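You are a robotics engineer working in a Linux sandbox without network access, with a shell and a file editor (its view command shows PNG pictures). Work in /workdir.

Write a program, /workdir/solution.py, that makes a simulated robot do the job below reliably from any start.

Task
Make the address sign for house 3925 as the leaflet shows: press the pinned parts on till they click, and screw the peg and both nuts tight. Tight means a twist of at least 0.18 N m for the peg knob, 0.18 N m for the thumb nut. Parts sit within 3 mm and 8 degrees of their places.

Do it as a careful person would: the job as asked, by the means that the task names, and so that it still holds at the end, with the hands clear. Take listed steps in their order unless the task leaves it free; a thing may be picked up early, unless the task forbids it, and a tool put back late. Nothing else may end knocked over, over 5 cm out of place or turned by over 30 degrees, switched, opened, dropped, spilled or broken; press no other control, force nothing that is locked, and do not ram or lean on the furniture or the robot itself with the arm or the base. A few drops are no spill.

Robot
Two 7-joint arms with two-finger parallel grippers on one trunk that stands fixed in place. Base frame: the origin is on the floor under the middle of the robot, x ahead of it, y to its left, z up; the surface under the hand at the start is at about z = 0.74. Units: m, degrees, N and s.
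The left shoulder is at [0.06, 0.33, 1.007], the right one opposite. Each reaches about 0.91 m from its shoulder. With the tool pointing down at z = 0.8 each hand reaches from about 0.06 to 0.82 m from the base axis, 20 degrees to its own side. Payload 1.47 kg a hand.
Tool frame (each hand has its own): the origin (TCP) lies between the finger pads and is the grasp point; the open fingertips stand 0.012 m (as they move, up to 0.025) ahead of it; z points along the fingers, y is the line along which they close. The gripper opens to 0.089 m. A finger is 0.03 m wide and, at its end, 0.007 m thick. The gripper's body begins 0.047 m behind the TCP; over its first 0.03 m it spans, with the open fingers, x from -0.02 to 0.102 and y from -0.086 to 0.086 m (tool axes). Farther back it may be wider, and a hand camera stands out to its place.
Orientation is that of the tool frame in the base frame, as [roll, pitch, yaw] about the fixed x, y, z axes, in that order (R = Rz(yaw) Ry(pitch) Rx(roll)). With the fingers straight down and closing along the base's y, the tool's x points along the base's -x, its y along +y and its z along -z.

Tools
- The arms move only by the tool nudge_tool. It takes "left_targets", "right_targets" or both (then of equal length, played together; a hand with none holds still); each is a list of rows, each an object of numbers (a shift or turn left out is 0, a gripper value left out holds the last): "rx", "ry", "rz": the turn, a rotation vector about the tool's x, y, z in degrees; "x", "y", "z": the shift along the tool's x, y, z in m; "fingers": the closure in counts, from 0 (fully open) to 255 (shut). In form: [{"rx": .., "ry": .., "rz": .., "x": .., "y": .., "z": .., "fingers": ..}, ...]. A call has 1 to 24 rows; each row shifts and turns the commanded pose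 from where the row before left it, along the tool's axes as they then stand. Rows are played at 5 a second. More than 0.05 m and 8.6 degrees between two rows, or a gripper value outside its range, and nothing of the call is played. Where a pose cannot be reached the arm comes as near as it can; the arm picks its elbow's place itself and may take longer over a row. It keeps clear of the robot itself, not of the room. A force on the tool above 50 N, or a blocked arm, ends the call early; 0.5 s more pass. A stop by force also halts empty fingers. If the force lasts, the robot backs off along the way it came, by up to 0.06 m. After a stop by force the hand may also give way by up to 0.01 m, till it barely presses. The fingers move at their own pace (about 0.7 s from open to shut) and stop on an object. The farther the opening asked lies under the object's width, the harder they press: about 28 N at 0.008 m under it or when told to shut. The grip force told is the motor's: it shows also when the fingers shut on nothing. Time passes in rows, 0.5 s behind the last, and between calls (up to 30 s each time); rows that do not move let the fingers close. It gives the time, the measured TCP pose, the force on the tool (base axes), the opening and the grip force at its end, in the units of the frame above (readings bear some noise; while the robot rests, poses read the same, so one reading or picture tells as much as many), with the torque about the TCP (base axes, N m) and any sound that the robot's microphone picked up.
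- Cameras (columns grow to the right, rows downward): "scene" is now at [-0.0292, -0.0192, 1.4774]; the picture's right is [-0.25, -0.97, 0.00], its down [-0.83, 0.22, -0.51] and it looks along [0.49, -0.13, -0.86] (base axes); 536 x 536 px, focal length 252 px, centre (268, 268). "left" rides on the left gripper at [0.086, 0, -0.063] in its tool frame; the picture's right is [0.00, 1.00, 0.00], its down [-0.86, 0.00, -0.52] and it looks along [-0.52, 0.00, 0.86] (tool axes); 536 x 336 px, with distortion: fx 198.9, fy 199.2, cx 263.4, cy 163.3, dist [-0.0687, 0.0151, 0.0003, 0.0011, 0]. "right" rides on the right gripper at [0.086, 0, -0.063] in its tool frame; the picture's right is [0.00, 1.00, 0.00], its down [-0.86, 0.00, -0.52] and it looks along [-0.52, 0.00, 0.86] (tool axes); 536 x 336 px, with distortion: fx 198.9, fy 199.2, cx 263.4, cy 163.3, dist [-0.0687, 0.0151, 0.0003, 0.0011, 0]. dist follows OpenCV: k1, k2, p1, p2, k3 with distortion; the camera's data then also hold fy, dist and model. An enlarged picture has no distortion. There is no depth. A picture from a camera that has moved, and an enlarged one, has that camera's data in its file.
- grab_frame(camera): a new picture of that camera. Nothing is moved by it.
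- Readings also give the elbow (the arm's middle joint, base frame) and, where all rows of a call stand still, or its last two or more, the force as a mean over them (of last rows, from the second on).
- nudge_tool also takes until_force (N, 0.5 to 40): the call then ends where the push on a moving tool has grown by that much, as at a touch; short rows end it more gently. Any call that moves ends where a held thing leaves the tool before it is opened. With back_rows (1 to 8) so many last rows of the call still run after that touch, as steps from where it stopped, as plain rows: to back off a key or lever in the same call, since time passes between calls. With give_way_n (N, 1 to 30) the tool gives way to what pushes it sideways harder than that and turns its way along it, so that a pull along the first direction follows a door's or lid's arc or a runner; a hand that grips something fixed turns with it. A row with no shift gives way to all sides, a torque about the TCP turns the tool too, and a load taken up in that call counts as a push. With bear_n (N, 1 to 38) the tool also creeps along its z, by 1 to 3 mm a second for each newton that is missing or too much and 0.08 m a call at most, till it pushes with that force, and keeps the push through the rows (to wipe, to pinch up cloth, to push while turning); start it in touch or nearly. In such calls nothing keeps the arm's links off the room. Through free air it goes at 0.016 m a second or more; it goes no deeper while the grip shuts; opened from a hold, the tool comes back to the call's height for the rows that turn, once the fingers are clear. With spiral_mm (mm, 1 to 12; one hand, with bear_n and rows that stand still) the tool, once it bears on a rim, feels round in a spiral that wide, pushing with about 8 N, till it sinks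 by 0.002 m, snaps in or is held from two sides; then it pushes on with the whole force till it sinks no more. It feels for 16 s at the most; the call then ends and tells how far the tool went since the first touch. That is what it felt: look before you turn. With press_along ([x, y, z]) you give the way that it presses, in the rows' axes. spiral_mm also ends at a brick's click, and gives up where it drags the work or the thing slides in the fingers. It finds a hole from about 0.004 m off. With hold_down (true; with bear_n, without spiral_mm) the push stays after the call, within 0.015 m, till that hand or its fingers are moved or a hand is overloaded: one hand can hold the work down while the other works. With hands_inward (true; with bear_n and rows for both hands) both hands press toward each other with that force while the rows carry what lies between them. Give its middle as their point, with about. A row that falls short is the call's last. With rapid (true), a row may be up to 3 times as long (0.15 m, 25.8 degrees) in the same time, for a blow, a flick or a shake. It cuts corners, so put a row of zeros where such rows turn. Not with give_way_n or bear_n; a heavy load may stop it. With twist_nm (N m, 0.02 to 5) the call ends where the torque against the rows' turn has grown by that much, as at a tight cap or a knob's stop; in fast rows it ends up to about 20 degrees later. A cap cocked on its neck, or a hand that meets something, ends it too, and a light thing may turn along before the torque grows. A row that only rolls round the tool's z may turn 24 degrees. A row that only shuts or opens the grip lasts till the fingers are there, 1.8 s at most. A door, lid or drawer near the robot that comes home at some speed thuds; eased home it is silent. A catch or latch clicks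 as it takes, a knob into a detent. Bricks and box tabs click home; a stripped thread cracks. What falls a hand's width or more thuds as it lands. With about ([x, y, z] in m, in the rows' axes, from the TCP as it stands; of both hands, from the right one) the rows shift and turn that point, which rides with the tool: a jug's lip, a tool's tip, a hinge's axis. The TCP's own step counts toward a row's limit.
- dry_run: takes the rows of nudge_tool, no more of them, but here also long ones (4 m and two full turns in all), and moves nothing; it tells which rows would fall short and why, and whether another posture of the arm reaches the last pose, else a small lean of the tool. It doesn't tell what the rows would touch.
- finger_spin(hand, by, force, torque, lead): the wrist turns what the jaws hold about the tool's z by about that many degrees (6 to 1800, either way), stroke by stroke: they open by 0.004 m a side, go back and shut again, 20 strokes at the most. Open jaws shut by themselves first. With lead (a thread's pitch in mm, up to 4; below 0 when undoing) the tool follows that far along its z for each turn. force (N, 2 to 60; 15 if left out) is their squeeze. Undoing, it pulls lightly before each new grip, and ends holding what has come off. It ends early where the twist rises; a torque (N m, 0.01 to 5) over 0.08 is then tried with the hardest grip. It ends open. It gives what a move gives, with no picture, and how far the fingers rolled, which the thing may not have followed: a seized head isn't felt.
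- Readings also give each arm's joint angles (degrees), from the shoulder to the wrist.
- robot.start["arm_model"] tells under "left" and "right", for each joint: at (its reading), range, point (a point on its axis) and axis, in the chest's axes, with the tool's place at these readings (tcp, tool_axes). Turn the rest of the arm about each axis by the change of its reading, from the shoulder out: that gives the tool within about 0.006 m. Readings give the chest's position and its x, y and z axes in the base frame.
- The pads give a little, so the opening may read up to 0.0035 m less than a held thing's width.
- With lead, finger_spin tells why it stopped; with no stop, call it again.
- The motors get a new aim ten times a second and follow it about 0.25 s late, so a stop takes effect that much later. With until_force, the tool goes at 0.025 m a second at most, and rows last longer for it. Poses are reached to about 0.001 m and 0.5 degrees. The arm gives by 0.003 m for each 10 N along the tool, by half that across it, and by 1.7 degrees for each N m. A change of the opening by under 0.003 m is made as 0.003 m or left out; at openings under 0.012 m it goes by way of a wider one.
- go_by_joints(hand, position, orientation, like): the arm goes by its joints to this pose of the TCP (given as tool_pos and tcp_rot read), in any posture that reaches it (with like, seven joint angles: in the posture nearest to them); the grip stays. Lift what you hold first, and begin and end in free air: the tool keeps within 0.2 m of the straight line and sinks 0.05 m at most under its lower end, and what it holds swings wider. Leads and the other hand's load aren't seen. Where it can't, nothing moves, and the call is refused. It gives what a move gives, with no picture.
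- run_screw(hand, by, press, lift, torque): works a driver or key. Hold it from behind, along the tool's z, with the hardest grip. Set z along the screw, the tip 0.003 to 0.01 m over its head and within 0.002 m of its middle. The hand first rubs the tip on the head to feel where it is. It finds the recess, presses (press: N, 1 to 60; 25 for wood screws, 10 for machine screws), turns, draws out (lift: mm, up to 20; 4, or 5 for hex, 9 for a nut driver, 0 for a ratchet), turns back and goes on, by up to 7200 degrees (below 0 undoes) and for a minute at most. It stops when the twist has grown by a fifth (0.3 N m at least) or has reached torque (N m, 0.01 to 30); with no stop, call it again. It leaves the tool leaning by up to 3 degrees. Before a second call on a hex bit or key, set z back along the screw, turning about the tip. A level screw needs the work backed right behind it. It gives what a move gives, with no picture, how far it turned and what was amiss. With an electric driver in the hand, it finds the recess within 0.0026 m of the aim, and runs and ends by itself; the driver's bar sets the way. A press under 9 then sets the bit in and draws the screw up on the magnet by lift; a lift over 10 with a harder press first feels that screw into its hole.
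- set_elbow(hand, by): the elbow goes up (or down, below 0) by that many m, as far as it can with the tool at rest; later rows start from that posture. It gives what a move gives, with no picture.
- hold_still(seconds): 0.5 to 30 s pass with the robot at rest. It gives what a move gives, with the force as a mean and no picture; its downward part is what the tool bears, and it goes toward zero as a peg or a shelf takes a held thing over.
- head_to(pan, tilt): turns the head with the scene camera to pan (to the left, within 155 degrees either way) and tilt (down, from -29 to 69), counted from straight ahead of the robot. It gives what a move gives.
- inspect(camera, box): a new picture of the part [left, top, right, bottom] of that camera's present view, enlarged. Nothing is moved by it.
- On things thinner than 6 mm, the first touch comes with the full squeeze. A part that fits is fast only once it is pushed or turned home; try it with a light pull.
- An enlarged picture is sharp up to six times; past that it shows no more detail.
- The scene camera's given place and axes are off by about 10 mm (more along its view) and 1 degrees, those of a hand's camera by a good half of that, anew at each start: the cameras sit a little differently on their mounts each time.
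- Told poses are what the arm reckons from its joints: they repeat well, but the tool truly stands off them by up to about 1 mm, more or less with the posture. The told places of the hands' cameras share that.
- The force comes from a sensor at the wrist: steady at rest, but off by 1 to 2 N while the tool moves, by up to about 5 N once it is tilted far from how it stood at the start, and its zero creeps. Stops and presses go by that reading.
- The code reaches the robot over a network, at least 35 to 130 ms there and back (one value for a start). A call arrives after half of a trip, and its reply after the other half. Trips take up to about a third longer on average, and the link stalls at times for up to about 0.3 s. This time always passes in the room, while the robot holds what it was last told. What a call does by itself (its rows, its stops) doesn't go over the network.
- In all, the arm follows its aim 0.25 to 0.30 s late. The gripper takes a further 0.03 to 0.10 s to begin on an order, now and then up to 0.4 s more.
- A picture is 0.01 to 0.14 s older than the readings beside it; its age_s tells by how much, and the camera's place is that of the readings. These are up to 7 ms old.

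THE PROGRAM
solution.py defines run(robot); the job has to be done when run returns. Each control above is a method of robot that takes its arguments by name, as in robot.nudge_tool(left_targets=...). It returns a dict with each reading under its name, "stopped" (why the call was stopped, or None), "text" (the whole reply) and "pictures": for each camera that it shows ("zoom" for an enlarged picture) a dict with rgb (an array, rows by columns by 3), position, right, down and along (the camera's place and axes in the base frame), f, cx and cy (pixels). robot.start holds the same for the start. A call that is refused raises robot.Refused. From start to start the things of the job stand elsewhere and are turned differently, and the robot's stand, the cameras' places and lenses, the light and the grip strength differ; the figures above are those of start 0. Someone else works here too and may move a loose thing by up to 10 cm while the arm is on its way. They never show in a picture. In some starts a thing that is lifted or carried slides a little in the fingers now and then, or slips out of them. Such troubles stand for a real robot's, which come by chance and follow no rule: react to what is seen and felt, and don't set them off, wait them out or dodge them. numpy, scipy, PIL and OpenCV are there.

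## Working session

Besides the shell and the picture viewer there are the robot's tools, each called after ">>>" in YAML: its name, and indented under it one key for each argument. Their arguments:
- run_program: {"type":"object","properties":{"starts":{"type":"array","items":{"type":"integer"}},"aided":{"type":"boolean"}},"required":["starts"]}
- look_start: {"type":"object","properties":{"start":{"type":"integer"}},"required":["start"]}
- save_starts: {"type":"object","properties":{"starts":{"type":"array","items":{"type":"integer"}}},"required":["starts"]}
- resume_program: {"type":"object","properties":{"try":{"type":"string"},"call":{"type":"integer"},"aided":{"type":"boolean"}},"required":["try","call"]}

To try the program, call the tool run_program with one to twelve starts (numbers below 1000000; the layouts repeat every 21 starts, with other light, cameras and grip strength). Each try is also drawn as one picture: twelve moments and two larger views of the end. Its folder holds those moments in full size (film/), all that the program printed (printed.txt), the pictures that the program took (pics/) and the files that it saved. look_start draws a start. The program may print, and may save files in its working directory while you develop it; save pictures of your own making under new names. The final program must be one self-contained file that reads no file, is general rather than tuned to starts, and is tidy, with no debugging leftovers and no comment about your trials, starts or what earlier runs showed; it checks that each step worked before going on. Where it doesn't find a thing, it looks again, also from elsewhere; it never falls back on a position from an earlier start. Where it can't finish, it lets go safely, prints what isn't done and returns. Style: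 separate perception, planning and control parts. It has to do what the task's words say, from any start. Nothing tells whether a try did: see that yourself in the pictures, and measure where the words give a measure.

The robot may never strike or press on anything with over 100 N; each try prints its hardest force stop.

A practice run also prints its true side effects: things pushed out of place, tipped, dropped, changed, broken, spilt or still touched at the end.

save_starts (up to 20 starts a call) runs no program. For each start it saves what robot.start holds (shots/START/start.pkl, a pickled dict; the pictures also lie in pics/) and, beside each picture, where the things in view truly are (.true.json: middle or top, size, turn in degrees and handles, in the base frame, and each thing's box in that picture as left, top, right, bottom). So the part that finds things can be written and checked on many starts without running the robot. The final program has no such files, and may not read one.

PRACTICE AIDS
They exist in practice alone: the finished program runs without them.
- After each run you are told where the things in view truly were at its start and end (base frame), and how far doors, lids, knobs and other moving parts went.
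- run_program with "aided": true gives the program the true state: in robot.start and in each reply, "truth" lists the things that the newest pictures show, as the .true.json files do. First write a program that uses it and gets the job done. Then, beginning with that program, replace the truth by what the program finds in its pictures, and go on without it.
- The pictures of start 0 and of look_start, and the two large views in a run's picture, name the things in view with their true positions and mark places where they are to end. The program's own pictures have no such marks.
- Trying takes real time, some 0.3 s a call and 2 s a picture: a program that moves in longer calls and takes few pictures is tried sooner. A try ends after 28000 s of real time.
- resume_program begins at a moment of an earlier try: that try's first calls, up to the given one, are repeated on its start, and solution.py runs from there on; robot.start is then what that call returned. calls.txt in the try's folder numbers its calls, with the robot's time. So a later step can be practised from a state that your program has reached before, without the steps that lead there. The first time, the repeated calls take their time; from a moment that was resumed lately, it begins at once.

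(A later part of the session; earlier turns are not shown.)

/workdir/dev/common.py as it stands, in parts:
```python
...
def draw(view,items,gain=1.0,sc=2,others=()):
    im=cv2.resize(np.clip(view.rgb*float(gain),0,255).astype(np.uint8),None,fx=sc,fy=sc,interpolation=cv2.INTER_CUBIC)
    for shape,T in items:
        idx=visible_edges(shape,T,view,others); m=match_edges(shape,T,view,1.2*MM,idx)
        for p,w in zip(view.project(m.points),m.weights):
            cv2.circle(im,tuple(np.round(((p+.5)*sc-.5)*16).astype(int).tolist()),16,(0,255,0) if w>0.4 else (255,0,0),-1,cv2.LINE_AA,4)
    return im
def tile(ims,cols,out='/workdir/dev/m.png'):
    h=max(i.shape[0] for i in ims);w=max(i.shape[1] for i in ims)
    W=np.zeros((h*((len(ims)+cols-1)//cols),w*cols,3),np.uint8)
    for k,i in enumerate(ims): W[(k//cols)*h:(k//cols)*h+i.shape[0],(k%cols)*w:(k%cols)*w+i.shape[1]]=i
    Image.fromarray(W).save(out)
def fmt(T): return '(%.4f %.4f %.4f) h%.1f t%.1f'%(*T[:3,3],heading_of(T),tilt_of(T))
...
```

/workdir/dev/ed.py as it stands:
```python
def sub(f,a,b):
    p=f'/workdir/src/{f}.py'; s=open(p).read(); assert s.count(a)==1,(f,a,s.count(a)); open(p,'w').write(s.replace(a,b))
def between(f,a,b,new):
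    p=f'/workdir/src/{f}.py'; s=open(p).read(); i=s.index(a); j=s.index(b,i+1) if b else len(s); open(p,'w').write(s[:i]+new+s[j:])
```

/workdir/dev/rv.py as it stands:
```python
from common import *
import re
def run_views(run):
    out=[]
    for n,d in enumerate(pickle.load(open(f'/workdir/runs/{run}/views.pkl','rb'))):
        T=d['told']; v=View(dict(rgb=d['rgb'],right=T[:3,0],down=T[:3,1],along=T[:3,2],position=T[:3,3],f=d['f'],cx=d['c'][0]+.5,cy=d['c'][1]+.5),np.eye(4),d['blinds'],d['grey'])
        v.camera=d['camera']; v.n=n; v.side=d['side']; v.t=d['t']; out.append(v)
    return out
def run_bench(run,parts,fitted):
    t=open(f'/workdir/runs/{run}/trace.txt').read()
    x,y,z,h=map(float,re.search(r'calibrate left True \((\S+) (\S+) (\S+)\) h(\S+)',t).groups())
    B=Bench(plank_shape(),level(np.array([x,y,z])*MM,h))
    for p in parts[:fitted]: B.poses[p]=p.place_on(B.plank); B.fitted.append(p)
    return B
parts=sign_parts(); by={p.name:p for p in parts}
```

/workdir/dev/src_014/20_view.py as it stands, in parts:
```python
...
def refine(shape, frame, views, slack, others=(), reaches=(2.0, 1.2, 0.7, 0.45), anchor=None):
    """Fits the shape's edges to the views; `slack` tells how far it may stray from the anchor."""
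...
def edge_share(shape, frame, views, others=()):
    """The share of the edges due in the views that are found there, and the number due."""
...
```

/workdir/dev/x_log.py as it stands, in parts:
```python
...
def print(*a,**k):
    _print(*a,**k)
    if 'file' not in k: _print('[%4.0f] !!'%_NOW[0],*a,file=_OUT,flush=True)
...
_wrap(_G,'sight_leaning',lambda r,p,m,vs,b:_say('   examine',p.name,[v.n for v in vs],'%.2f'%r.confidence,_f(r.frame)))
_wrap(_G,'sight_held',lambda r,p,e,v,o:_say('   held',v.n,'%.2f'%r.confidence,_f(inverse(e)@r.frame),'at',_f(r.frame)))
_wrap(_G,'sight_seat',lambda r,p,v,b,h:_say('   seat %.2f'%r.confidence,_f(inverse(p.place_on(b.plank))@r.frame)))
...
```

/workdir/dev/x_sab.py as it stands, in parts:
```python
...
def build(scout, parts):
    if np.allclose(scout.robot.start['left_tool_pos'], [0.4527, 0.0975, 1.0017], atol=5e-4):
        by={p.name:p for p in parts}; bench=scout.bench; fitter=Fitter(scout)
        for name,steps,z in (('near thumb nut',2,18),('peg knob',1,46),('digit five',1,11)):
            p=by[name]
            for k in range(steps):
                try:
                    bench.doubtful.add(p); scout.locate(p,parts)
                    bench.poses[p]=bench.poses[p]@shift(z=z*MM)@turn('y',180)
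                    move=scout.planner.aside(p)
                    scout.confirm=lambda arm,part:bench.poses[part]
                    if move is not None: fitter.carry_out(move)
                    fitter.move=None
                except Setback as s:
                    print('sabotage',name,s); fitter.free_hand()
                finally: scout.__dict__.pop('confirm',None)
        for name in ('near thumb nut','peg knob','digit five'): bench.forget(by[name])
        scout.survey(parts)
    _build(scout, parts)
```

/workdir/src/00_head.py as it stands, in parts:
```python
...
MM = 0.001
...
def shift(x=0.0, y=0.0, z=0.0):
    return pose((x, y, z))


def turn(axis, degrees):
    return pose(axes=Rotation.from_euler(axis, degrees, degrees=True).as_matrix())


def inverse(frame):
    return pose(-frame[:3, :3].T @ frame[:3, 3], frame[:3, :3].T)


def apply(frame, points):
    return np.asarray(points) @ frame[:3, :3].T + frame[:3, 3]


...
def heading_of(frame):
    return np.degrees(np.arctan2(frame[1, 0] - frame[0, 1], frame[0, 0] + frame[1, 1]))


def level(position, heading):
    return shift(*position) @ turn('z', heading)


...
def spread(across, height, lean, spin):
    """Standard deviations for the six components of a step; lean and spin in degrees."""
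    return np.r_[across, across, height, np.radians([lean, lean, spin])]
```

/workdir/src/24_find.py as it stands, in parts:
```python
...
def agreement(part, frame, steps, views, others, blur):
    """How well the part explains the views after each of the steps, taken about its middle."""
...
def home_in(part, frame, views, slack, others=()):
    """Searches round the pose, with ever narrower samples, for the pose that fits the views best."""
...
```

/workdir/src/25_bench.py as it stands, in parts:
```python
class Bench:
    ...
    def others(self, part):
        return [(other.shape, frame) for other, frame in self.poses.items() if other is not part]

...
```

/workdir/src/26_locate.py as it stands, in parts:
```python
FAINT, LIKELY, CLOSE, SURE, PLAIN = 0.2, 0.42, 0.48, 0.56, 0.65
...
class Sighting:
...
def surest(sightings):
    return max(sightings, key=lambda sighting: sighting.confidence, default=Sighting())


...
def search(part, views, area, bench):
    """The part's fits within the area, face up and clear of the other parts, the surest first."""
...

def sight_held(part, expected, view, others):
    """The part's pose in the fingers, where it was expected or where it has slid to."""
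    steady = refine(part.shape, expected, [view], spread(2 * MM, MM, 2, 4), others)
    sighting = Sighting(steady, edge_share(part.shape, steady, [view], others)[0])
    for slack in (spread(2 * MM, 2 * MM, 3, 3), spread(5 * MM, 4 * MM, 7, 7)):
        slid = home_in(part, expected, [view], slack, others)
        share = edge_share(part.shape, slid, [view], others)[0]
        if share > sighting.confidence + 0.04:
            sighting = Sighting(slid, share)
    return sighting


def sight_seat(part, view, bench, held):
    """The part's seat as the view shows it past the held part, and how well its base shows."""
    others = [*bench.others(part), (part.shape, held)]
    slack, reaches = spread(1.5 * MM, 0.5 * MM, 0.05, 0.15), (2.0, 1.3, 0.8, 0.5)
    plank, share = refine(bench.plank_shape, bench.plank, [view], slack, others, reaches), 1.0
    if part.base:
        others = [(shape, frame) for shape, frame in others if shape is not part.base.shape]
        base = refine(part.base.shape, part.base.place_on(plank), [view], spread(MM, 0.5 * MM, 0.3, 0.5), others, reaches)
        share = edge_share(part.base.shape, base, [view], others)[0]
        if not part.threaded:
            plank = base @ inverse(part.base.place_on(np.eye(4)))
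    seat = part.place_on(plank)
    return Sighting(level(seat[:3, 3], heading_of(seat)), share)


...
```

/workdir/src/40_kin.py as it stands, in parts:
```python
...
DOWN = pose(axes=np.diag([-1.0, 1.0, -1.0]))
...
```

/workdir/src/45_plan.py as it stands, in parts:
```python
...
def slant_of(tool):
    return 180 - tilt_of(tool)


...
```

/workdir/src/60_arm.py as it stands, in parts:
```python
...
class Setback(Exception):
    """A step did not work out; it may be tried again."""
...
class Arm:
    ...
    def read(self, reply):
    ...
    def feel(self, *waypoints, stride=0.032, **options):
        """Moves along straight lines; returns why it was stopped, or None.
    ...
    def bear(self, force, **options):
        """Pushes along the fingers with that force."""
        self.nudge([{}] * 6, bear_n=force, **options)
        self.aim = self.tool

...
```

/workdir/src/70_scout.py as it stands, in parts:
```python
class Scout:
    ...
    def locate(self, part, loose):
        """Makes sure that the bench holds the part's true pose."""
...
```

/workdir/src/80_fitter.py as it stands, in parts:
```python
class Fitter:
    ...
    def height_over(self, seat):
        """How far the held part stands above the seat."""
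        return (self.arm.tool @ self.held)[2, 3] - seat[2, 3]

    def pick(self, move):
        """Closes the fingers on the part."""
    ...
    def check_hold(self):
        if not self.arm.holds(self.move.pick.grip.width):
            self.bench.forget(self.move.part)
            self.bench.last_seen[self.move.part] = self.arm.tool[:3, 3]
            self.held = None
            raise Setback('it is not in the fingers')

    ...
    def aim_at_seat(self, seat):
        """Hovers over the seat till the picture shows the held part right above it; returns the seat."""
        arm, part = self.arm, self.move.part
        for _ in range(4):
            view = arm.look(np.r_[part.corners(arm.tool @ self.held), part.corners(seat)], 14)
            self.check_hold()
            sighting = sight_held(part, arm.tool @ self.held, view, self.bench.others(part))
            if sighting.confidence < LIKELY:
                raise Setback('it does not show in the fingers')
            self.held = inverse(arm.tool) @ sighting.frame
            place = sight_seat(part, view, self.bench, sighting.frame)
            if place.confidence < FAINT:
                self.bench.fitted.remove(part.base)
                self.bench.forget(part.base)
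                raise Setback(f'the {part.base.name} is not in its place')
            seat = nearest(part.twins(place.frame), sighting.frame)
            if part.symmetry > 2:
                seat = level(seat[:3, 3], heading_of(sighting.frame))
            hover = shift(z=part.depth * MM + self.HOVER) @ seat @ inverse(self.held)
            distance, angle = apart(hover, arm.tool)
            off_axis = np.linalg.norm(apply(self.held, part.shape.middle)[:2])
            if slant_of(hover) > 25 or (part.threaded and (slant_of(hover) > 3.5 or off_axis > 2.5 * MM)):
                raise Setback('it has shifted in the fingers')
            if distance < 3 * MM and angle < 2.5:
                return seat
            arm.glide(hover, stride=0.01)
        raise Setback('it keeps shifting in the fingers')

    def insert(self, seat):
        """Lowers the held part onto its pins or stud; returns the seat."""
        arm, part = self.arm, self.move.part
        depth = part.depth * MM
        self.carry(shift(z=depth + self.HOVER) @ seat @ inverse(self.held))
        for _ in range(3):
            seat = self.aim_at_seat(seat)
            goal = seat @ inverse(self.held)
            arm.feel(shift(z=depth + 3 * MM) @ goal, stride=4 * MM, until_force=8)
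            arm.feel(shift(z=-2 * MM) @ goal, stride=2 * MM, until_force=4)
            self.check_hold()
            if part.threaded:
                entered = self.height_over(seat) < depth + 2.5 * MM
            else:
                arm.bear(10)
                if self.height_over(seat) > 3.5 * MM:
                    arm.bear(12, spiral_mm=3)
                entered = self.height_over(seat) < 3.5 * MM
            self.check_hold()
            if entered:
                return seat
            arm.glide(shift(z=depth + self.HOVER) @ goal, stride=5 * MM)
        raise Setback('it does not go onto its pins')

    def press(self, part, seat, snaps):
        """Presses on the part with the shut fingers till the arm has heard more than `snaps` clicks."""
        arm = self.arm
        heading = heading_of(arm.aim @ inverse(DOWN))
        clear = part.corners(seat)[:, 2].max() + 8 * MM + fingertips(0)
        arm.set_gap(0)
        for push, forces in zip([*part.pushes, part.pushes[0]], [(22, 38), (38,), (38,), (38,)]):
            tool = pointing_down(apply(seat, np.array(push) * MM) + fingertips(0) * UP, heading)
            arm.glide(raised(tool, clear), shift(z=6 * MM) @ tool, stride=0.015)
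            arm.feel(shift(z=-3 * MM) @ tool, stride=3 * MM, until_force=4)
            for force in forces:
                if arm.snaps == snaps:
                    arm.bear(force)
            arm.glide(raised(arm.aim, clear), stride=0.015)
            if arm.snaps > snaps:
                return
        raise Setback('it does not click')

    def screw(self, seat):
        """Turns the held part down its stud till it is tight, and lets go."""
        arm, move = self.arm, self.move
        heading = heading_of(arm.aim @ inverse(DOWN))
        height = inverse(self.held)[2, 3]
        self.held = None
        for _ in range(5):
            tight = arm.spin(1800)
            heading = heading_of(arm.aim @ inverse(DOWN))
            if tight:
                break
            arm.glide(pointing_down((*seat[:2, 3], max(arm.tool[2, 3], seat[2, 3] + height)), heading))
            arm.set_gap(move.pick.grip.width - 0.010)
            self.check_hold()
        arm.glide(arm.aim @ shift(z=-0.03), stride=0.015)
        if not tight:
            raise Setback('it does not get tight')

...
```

View /workdir/dev/m.png

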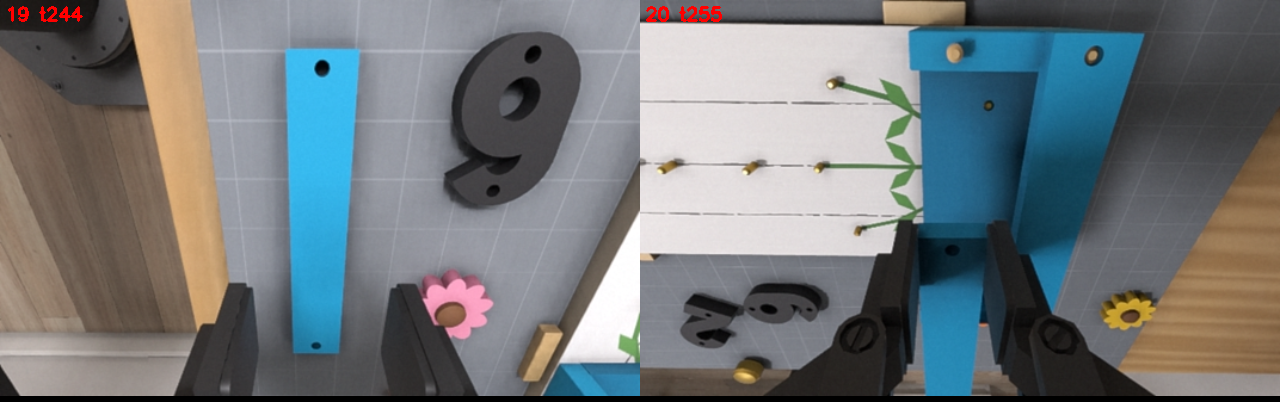

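```bash
cd /workdir; tail -12 runs/015_start3/calls.txt; ls runs/015_start3/film; sed -n '/examine yellow/,+8p' runs/015_start0/trace.txt | head -14 | cut -c1-200; grep -B3 -E ' held [0-9]+ 0\.(6|7[0-3])' runs/01[45]*/trace.txt | grep -E 'MOVE|held' | cut -c1-100
```

```text
85 151.1 s go_by_joints
86 152.3 s nudge_tool
87 153.3 s hold_still
88 153.4 s inspect
89 170.4 s nudge_tool
90 172.2 s go_by_joints
91 173.7 s nudge_tool
92 174.9 s nudge_tool
93 177.9 s nudge_tool
94 179.1 s nudge_tool
95 180.1 s nudge_tool
96 181.1 s nudge_tool
00_0s.png
01_7s.png
02_18s.png
03_30s.png
04_42s.png
05_55s.png
06_72s.png
07_84s.png
08_98s.png
09_139s.png
10_170s.png
11_181s.png
[ 353]    examine yellow daisy [26, 27, 28] 0.83 (427.0 -476.4 763.6) h94.9 t179.9
[ 353] MOVE yellow daisy aside right cost 66.3 slant 35/61 from (427.0 -476.4 763.6) h94.9 t179.9 to (419.7 -452.1 776.2) h144.0 t84.0
[ 378]    confirm 29 (426.4 -478.0 763.2) h57.0 t179.8 was (427.0 -476.4 763.6) h94.9 t179.9
[ 382]    picked gap 40.4 j [-15.  17.   9. 131. -42.  57. -34.]
[ 414]    examine yellow daisy [30, 31, 32] 0.71 (426.3 -440.7 774.7) h-160.5 t89.9
[ 414] MOVE yellow daisy aside right cost 19.5 slant 41/40 from (426.3 -440.7 774.7) h-160.5 t89.9 to (419.7 -443.5 759.1) h-144.0 t12.0
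[ 441]    confirm 33 (425.8 -440.1 773.3) h-160.5 t90.0 was (426.3 -440.7 774.7) h-160.5 t89.9
[ 446]    picked gap 40.4 j [ -33.   28.    1.  113.   22.   76. -130.]
[ 453]       right (419.9 -429.5 783.1) h-89.5 t139.9 gap 40.4 [0.6 0.1 0.2] stopped in row 8 (right hand): the force on the tool changed by as much as was asked; the commanded pose now lies on the ro
[ 476]    examine yellow daisy [34, 35, 36] 0.79 (419.4 -441.3 763.8) h-149.1 t179.9
[ 476] MOVE yellow daisy aside right cost 66.3 slant 35/61 from (419.4 -441.3 763.8) h-149.1 t179.9 to (419.7 -452.1 776.0) h-144.0 t84.0
[ 505]    confirm 37 (420.4 -442.0 763.2) h-86.1 t179.8 was (419.4 -441.3 763.8) h-149.1 t179.9
[ 509]    picked gap 40.4 j [ -19.    0.    6.  156. -100.   22.  -44.]
[ 517]       right (419.2 -473.7 780.4) h-90.1 t118.8 gap 40.4 [-2.1  0.3  3.9] stopped in row 8 (right hand): the force on the tool changed by as much as was asked; the commanded pose now lies on the
runs/014_start13/trace.txt-[ 334] MOVE orange daisy final right cost 3.6 slant 0/0 from (530.8 -355.
runs/014_start13/trace.txt:[ 356]    held 26 0.73 (-0.5 0.3 1.0) h0.2 t0.4 at (723.0 -263.1 783.2) h
runs/014_start13/trace.txt-[ 987] MOVE hanger batten final left cost 5.4 slant 0/0 from (443.9 220.7
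runs/014_start13/trace.txt:[1021]    held 63 0.73 (-0.2 -0.1 0.1) h0.4 t1.1 at (674.4 212.1 791.4) h
runs/014_start18/trace.txt-[ 104] MOVE planter frame final right cost 2.2 slant 0/0 from (565.3 -410
runs/014_start18/trace.txt:[ 152]    held 13 0.66 (-0.2 0.5 -0.0) h-0.0 t0.2 at (575.7 -293.0 783.0)
runs/014_start18/trace.txt-[ 398] MOVE pink daisy final right cost 4.7 slant 0/0 from (432.2 -225.1 
runs/014_start18/trace.txt:[ 420]    held 30 0.73 (-0.1 -0.3 -0.0) h-0.1 t0.3 at (576.0 -195.0 783.3
runs/014_start18/trace.txt-[ 764] MOVE hanger batten final left cost 5.4 slant 0/0 from (329.6 341.6
runs/014_start18/trace.txt:[ 785]    held 46 0.72 (0.3 -1.0 0.0) h0.1 t0.5 at (574.5 260.7 790.3) h0
runs/014_start2/trace.txt-[ 924] MOVE hanger batten final left cost 5.4 slant 0/0 from (445.8 270.4 
runs/014_start2/trace.txt:[ 948]    held 55 0.63 (0.5 -0.4 -0.4) h-0.1 t0.5 at (676.5 262.0 790.2) h
runs/015_start1/trace.txt-[ 144] MOVE planter frame final right cost 2.8 slant 10/0 from (561.3 -542
runs/015_start1/trace.txt:[ 174]    held 16 0.67 (0.2 -0.3 0.4) h-0.1 t0.3 at (526.4 -343.6 783.4) h
runs/015_start1/trace.txt-[ 713] MOVE hanger batten final left cost 5.4 slant 0/0 from (295.5 220.2 
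runs/015_start1/trace.txt:[ 740]    held 46 0.73 (0.8 -0.1 -0.1) h-0.2 t0.6 at (526.2 211.3 792.2) h
runs/015_start15/trace.txt-[ 284] MOVE orange daisy final right cost 3.6 slant 1/0 from (382.2 -304.
runs/015_start15/trace.txt:[ 304]    held 24 0.73 (0.2 0.4 0.1) h0.5 t0.1 at (574.0 -211.4 783.7) h3
runs/015_start4/trace.txt-[ 151] MOVE planter frame final right cost 4.0 slant 11/0 from (685.3 -476
runs/015_start4/trace.txt:[ 187]    held 16 0.69 (0.5 -0.3 -0.5) h-0.2 t0.5 at (676.5 -293.6 783.0) 
runs/015_start4/trace.txt-[ 475] MOVE digit nine final left cost 3.4 slant 1/0 from (535.2 -130.4 75
runs/015_start4/trace.txt:[ 496]    held 35 0.72 (0.3 0.4 -0.5) h-0.4 t0.4 at (675.6 19.4 785.4) h-0
```

View /workdir/runs/015_start3/film.png

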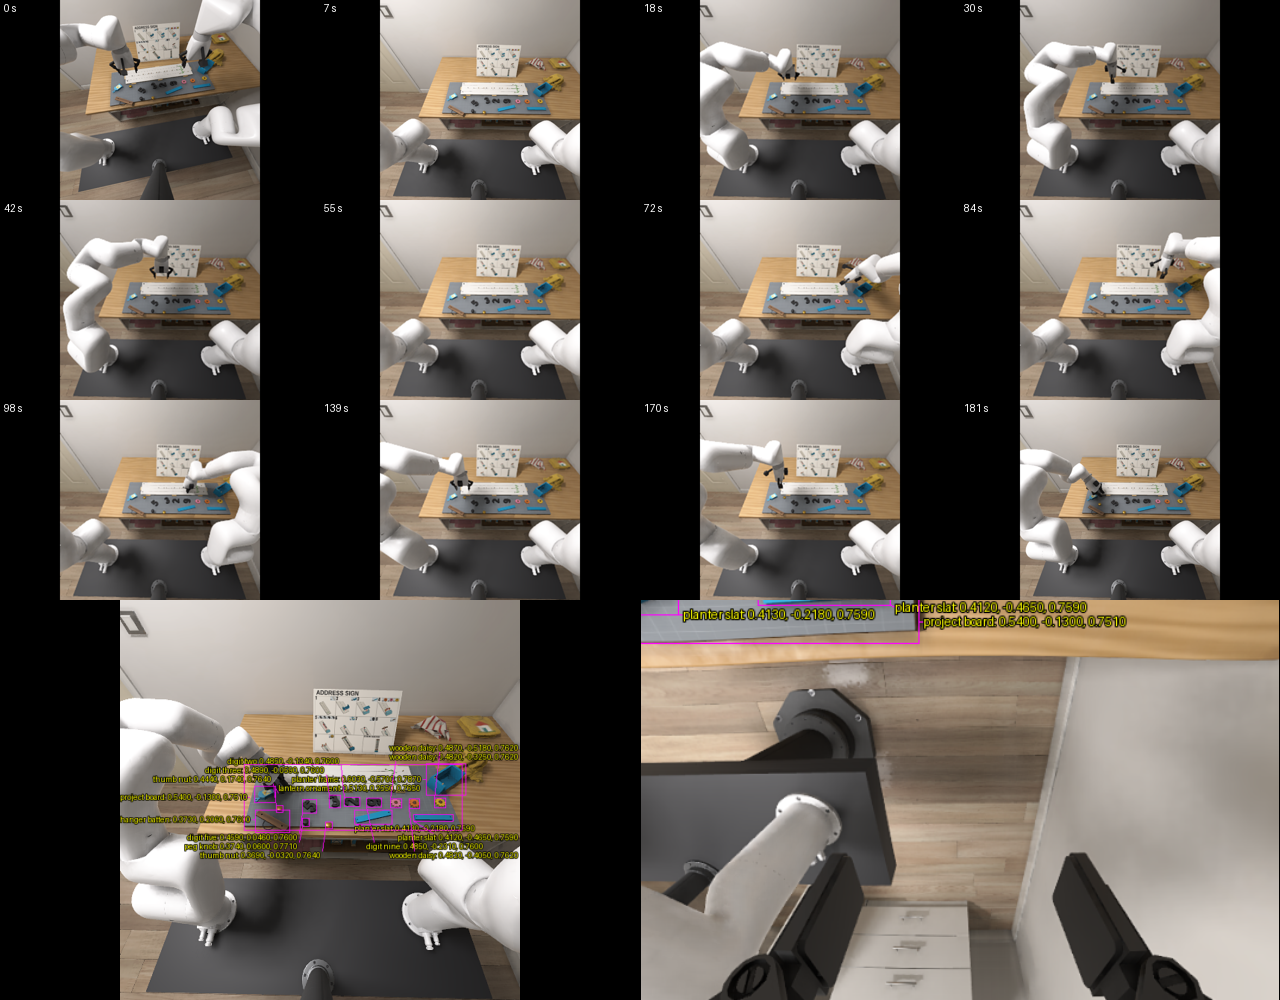

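```bash
cd /workdir/dev; export OMP_NUM_THREADS=1; sed -n '/MOVE yellow daisy final/,+8p' ../runs/015_start0/trace.txt | head -8 | cut -c1-200; python3 - <<'E'
from ed import *
between('26_locate','def sight_held(','def sight_seat(','''def slides(part, tool, held, view, others):
    """Poses to which the part may have slid or swung between the pads, the likeliest first."""
    pads = tool @ shift(z=0.02)
    frames = [pads @ turn('y', swing) @ shift(x) @ inverse(pads) @ tool @ held
              for swing, x in product(range(-60, 61, 15), np.arange(-1, 1.01, 0.1) * part.shape.radius)]
    return sorted(frames, key=lambda frame: -agreement(part, frame, np.zeros((1, 6)), [view], others, 2 * MM)[0])


def sight_held(part, tool, held, view, others):
    """The part's pose in the fingers, where it was expected or where it has slid to."""
    def rated(frame):
        return Sighting(frame, edge_share(part.shape, frame, [view], others)[0])

    steady = rated(refine(part.shape, tool @ held, [view], spread(2 * MM, MM, 2, 4), others))
    guesses = [(tool @ held, spread(2 * MM, 2 * MM, 3, 3)), (tool @ held, spread(5 * MM, 4 * MM, 7, 7))]
    if steady.confidence < PLAIN:
        guesses += [(frame, spread(3 * MM, 2 * MM, 5, 2)) for frame in slides(part, tool, held, view, others)[:4]]
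    slid = surest(rated(home_in(part, frame, [view], slack, others)) for frame, slack in guesses)
    return slid if slid.confidence > steady.confidence + 0.04 else steady


''')
sub('80_fitter','''sight_held(part, arm.tool @ self.held, view, self.bench.others(part))
            if sighting.confidence < LIKELY:''','''sight_held(part, arm.tool, self.held, view, self.bench.others(part))
            if sighting.confidence < CLOSE:''')
sub('80_fitter','''            off_axis = np.linalg.norm(apply(self.held, part.shape.middle)[:2])
            if slant_of(hover) > 25 or (part.threaded and (slant_of(hover) > 3.5 or off_axis > 2.5 * MM)):
                raise Setback('it has shifted in the fingers')
''','''            off_grip = np.linalg.norm((self.held @ self.move.pick.grip.tool)[:2, 3])
            most_slant, most_off = (3.5, 2.5 * MM) if part.threaded else (12, 8 * MM)
            if slant_of(hover) > most_slant or off_grip > most_off:
                raise Setback('it has shifted in the fingers')
''')
E
sed -i "s/lambda r,p,e,v,o:_say('   held',v.n,'%.2f'%r.confidence,_f(inverse(e)@r.frame)/lambda r,p,t,h,v,o:_say('   held',v.n,'%.2f'%r.confidence,_f(inverse(t@h)@r.frame)/" x_log.py; grep -n sight_held *.py | cut -c1-150
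cat > t35.py <<'E'
from rv import *
V=run_views('015_start4'); B=run_bench('015_start4',parts,2); p=by['upper slat']; v=V[20]; tool=v.blinds[0][0]
held=inverse(tool)@level((.6765,-.2728,.839),0.1); t=time.time()
s=sight_held(p,tool,held,v,B.others(p)); print(s.confidence,fmt(s.frame),time.time()-t)
ims=[draw(v,[(p.shape,s.frame)],sc=1,others=B.others(p))]
V=run_views('014_start2'); B=run_bench('014_start2',parts,12); p=by['hanger batten']; v=V[55]; tool=v.blinds[0][0]
held=inverse(tool)@level((.6765,.262,.7902),0.1); t=time.time()
s=sight_held(p,tool,held,v,B.others(p)); print(s.confidence,fmt(s.frame),time.time()-t)
ims+=[draw(v,[(p.shape,s.frame)],sc=1,others=B.others(p))]
tile(ims,2)
E
python3 t35.py
```

```text
[ 262] MOVE yellow daisy final right cost 3.4 slant 1/0 from (481.7 -485.0 754.7) h0.1 t1.0 to (575.8 -312.0 766.6) h-0.0 t0.0
[ 274]    confirm 21 (481.8 -484.7 754.1) h0.1 t0.4 was (481.7 -485.0 754.7) h0.1 t1.0
[ 279] !! yellow daisy: it is not in the fingers
[ 301]    note yellow daisy 0.62 True (426.7 -476.6 755.5) h5.2 t0.3
[ 301]    note orange daisy 0.50 True (481.8 -405.4 755.2) h-0.3 t0.6
[ 301]    note pink daisy 0.52 True (481.8 -325.3 755.3) h-0.2 t0.4
[ 301]    note digit three 0.50 True (485.1 -37.1 754.9) h0.3 t0.3
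[ 301]    note digit two 0.55 True (485.5 -134.3 755.1) h0.5 t0.6
t21.py:16:            a=sight_held(p,moved(F,x),v,B.others(p)); print('    held',sg,'%.2f'%a.confidence,e(a.frame,F,p),'%.0fs'%(time.time()-t0))
x_log.py:35:_wrap(_G,'sight_held',lambda r,p,t,h,v,o:_say('   held',v.n,'%.2f'%r.confidence,_f(inverse(t@h)@r.frame),'at',_f(r.frame)))
0.8494947414099989 (0.6120 -0.2743 0.8384) h1.0 t0.6 1.0416107177734375
0.6245124136700732 (0.6765 0.2620 0.7901) h-0.1 t0.5 1.3754158020019531
```

View /workdir/dev/m.png

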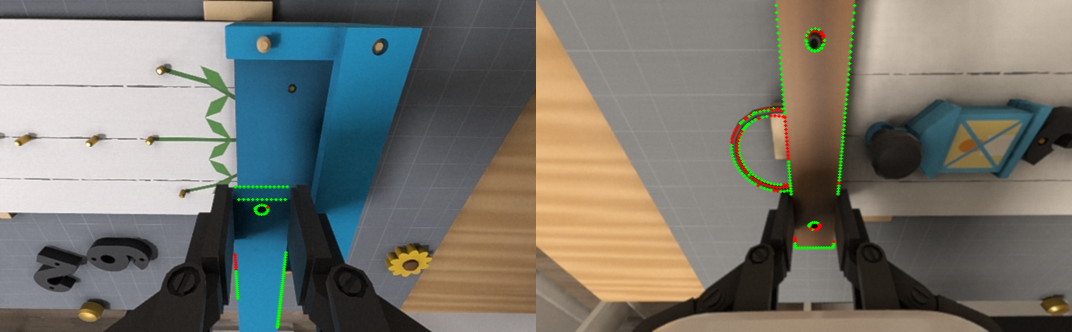

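```bash
cd /workdir/dev; export OMP_NUM_THREADS=1; python3 - <<'E'
from ed import *
sub('80_fitter','''            if part.threaded:
                entered = self.height_over(seat) < depth + 2.5 * MM
            else:
                arm.bear(10)
                if self.height_over(seat) > 3.5 * MM:
                    arm.bear(12, spiral_mm=3)
                entered = self.height_over(seat) < 3.5 * MM
            self.check_hold()
            if entered:
                return seat
''','''            highest = depth + 2.5 * MM if part.threaded else 3.5 * MM
            if not part.threaded:
                arm.bear(10)
                if self.height_over(seat) > highest:
                    arm.bear(12, spiral_mm=3)
            self.check_hold()
            if -4 * MM < self.height_over(seat) < highest:
                return seat
''')
sub('80_fitter','''            arm.feel(shift(z=-3 * MM) @ tool, stride=3 * MM, until_force=4)
            for force in forces:''','''            if not arm.feel(shift(z=-6 * MM) @ tool, stride=3 * MM, until_force=4) and arm.snaps == snaps:
                raise Setback('it is not under the fingers')
            for force in forces:''')
sub('80_fitter','''        heading = heading_of(arm.aim @ inverse(DOWN))
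        height = inverse(self.held)[2, 3]''','''        height = inverse(self.held)[2, 3]''')
sub('80_fitter','''            heading = heading_of(arm.aim @ inverse(DOWN))
            if tight:
                break
''','''            if tight:
                break
            heading = heading_of(arm.aim @ inverse(DOWN))
''')
s=open('x_sab.py').read()
s=s.replace('''            for k in range(steps):
                try:
                    bench.doubtful.add(p); scout.locate(p,parts)
''','''            done=0
            for k in range(steps+2):
                if done==steps: break
                try:
                    if p in bench.poses: bench.doubtful.add(p)
                    scout.locate(p,parts)
''').replace("fitter.move=None\n","fitter.move=None; done+=1\n")
open('x_sab.py','w').write(s)
E
cat x_sab.py; grep -h -B1 'bear 22' ../runs/015*/trace.txt | grep -v 'bear 22' | cut -c1-150 | awk '{print substr($0,index($0,"]  ")+1,0) ($0 ~ /snap/ ? "snap" : ($0 ~ /stopped/ ? "stopped" : "other"))}' | sort | uniq -c; grep -h ' height ' ../runs/01[45]*/trace.txt | awk '{for(i=1;i<=NF;i++) if($i=="height") print int($(i+1)+100.5)-100}' | sort -n | uniq -c | tr '\n' ';'; timeout 500 python3 mock.py 5 0.1 | tail -12; ./build.sh src/90_main.py dev/x_sab.py dev/x_log.py
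```

```text
# ---- development only: turn some parts over by own means to practise the recovery ----
_build=build
def build(scout, parts):
    if np.allclose(scout.robot.start['left_tool_pos'], [0.4527, 0.0975, 1.0017], atol=5e-4):
        by={p.name:p for p in parts}; bench=scout.bench; fitter=Fitter(scout)
        for name,steps,z in (('near thumb nut',2,18),('peg knob',1,46),('digit five',1,11)):
            p=by[name]
            done=0
            for k in range(steps+2):
                if done==steps: break
                try:
                    if p in bench.poses: bench.doubtful.add(p)
                    scout.locate(p,parts)
                    bench.poses[p]=bench.poses[p]@shift(z=z*MM)@turn('y',180)
                    move=scout.planner.aside(p)
                    scout.confirm=lambda arm,part:bench.poses[part]
                    if move is not None: fitter.carry_out(move)
                    fitter.move=None; done+=1
                except Setback as s:
                    print('sabotage',name,s); fitter.free_hand()
                finally: scout.__dict__.pop('confirm',None)
        for name in ('near thumb nut','peg knob','digit five'): bench.forget(by[name])
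        scout.survey(parts)
    _build(scout, parts)
     39 other
     32 snap
      6 stopped
      2 -7;      4 -1;     33 0;     72 1;     70 2;     15 5;     11 6;      1 7;      1 10;planter frame: it is not under the fingers
planter frame: it is not under the fingers
planter frame: it is not under the fingers
planter frame: it is not under the fingers
planter frame: it is not under the fingers
planter frame: it is not under the fingers
planter frame: it is not under the fingers
planter frame: it is not under the fingers
planter frame: it is not under the fingers
planter frame: it is not under the fingers
Not done: planter frame, lower slat, upper slat, yellow daisy, orange daisy, pink daisy, digit three, digit nine, digit two, digit five, lantern, peg knob, hanger batten, near thumb nut, far thumb nut.
time 594 calls 539 [2, 261, 242, 96, 193, 147, 124, 206, 179, 321, 167, 232, 231, 259, 334]
2124 solution.py
```

```bash
cd /workdir/dev; python3 - <<'E'
import glob,re
from collections import Counter
c=Counter()
for f in glob.glob('../runs/015*/trace.txt'):
    L=open(f).read().split('\n')
    for i,l in enumerate(L):
        if 'bear 22' in l:
            j=i-1
            while 'height' not in L[j] and 'picked' not in L[j]: j-=1
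            s=[re.search(r'stopped in row (\d+).*?: (.{20})',x).groups() for x in L[j:i] if 'stopped in row' in x]
            c[str(s)]+=1
for k,v in c.items(): print(v,k)
E
grep -n "until_force\|stopped" mock.py
```

```text
27 [('3', 'the force on the too')]
9 [('2', 'the force on the too')]
1 [('3', 'the held thing left '), ('2', 'the force on the too')]
1 []
1 [('2', 'the held thing left '), ('4', 'the force on the too')]
13:    def rep(s,stopped=None,text=''):
14:        r={'stopped':stopped,'text':text,'time':s.t}; s.n+=1
26:    def nudge_tool(s,left_targets=None,right_targets=None,until_force=None,bear_n=None,**kw):
47:                    if until_force and TR[p][2,3]<low: s.T[k]=shift(z=low-TR[p][2,3])@s.T[k]; TR[p]=s.T[k]@s.held[1]; return s.rep('force')
```

```bash
cd /workdir/dev; sed -n 20,62p mock.py
```

```text
    def grab_frame(s,**k): return s.rep()
    def inspect(s,camera,box): assert 0<=box[0]<box[2]<=536 and 0<=box[1]<box[3]<=336,box; return s.rep()
    def go_by_joints(s,hand,position,orientation,like): s.T[hand]=pose(position,Rotation.from_euler('xyz',orientation,degrees=True).as_matrix()); s.j[hand]=np.array(like); s.t+=3; return s.rep()
    def finger_spin(s,hand,by,**k):
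        p=s.held[0]; s.held=None; TR[p]=shift(z=-.003)@TR[p]; s.T[hand]=shift(z=-.003)@s.T[hand]; s.gap[hand]=.04; s.t+=60
        return s.rep(text='rose to the torque' if TR[p][2,3]<p.place_on(PL)[2,3]+.001 else '')
    def nudge_tool(s,left_targets=None,right_targets=None,until_force=None,bear_n=None,**kw):
        k='left' if left_targets else 'right'; rows=left_targets or right_targets; assert 1<=len(rows)<=24; s.t+=.5+.2*len(rows); text=''
        for r in rows:
            d=np.array([r.get(c,0) for c in 'xyz']); w=np.array([r.get('r'+c,0) for c in 'xyz']); assert np.linalg.norm(d)<=.05 and np.linalg.norm(w)<=8.6
            s.T[k]=s.T[k]@pose(d,Rotation.from_rotvec(w,degrees=True).as_matrix())
            if 'fingers' in r:
                g=(1-r['fingers']/255)*.0895
                if g<s.gap[k]:
                    for p,F in TR.items():
                        for gr in GR[p]:
                            if any(apart(W@gr.tool,s.T[k])[0]<.002 and apart(W@gr.tool,s.T[k])[1]<10 for W in [F]) and g<gr.width<s.gap[k]: s.held=(p,inverse(s.T[k])@F); g=gr.width-.0005; break
                    if s.held is None:
                        for p,F in TR.items():
                            if p.symmetry>2 and np.linalg.norm(apply(s.T[k],(0,0,.02))-apply(F,(0,0,p.face*MM-.003)))<.009 and g<p.pinches[0][4]*MM<s.gap[k]: s.held=(p,inverse(s.T[k])@F); g=p.pinches[0][4]*MM
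                elif s.held:
                    p=s.held[0]; s.held=None; L=B0.laid_level(p.shape,TR[p]); TR[p]=TR[p] if L is None else L
                s.gap[k]=g
            if s.held:
                p=s.held[0]; TR[p]=s.T[k]@s.held[1]; seat=p.place_on(PL)
                if np.linalg.norm((TR[p]-seat)[:2,3])<.003:
                    low=seat[2,3]+(.0055 if p.threaded else .002 if p.pushes else 0)
                    if until_force and TR[p][2,3]<low: s.T[k]=shift(z=low-TR[p][2,3])@s.T[k]; TR[p]=s.T[k]@s.held[1]; return s.rep('force')
                B0.poses=TR
                if np.linalg.norm(d[:2])>.01 and rng.random()<pdrop and all(B0.distance(q,p,TR[p])>.01 for q in TR if q is not p):
                    print('   [drop]',p.name); s.held=None; s.gap[k]-=.01; TR[p]=level((*TR[p][:2,3],B0.ground(TR[p][:3,3])),heading_of(TR[p])+rng.normal(0,10)); return s.rep('left the tool')
        if bear_n and bear_n>15: text='heard: snap'
        j=ch[k].solve(s.T[k])
        if j is None: print('   unreachable',k,fmt(s.T[k]))
        else: s.j[k]=j
        return s.rep(text=text)
GR={p:[g for g in grips_for(p)] if p.symmetry<3 else [] for p in parts}
def near(shape,F,lim=.02):
    c=[(np.linalg.norm(apply(T,shape.middle)-apply(F,shape.middle)),p) for p,T in TR.items() if p.shape is shape]
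    d,p=min(c,key=lambda x:x[0]); return nearest(p.twins(TR[p]),F) if d<lim else None
def m_refine(shape,F,*a,**k):
    if shape.radius>.2: return PL
    T=near(shape,F); return F if T is None else T
```

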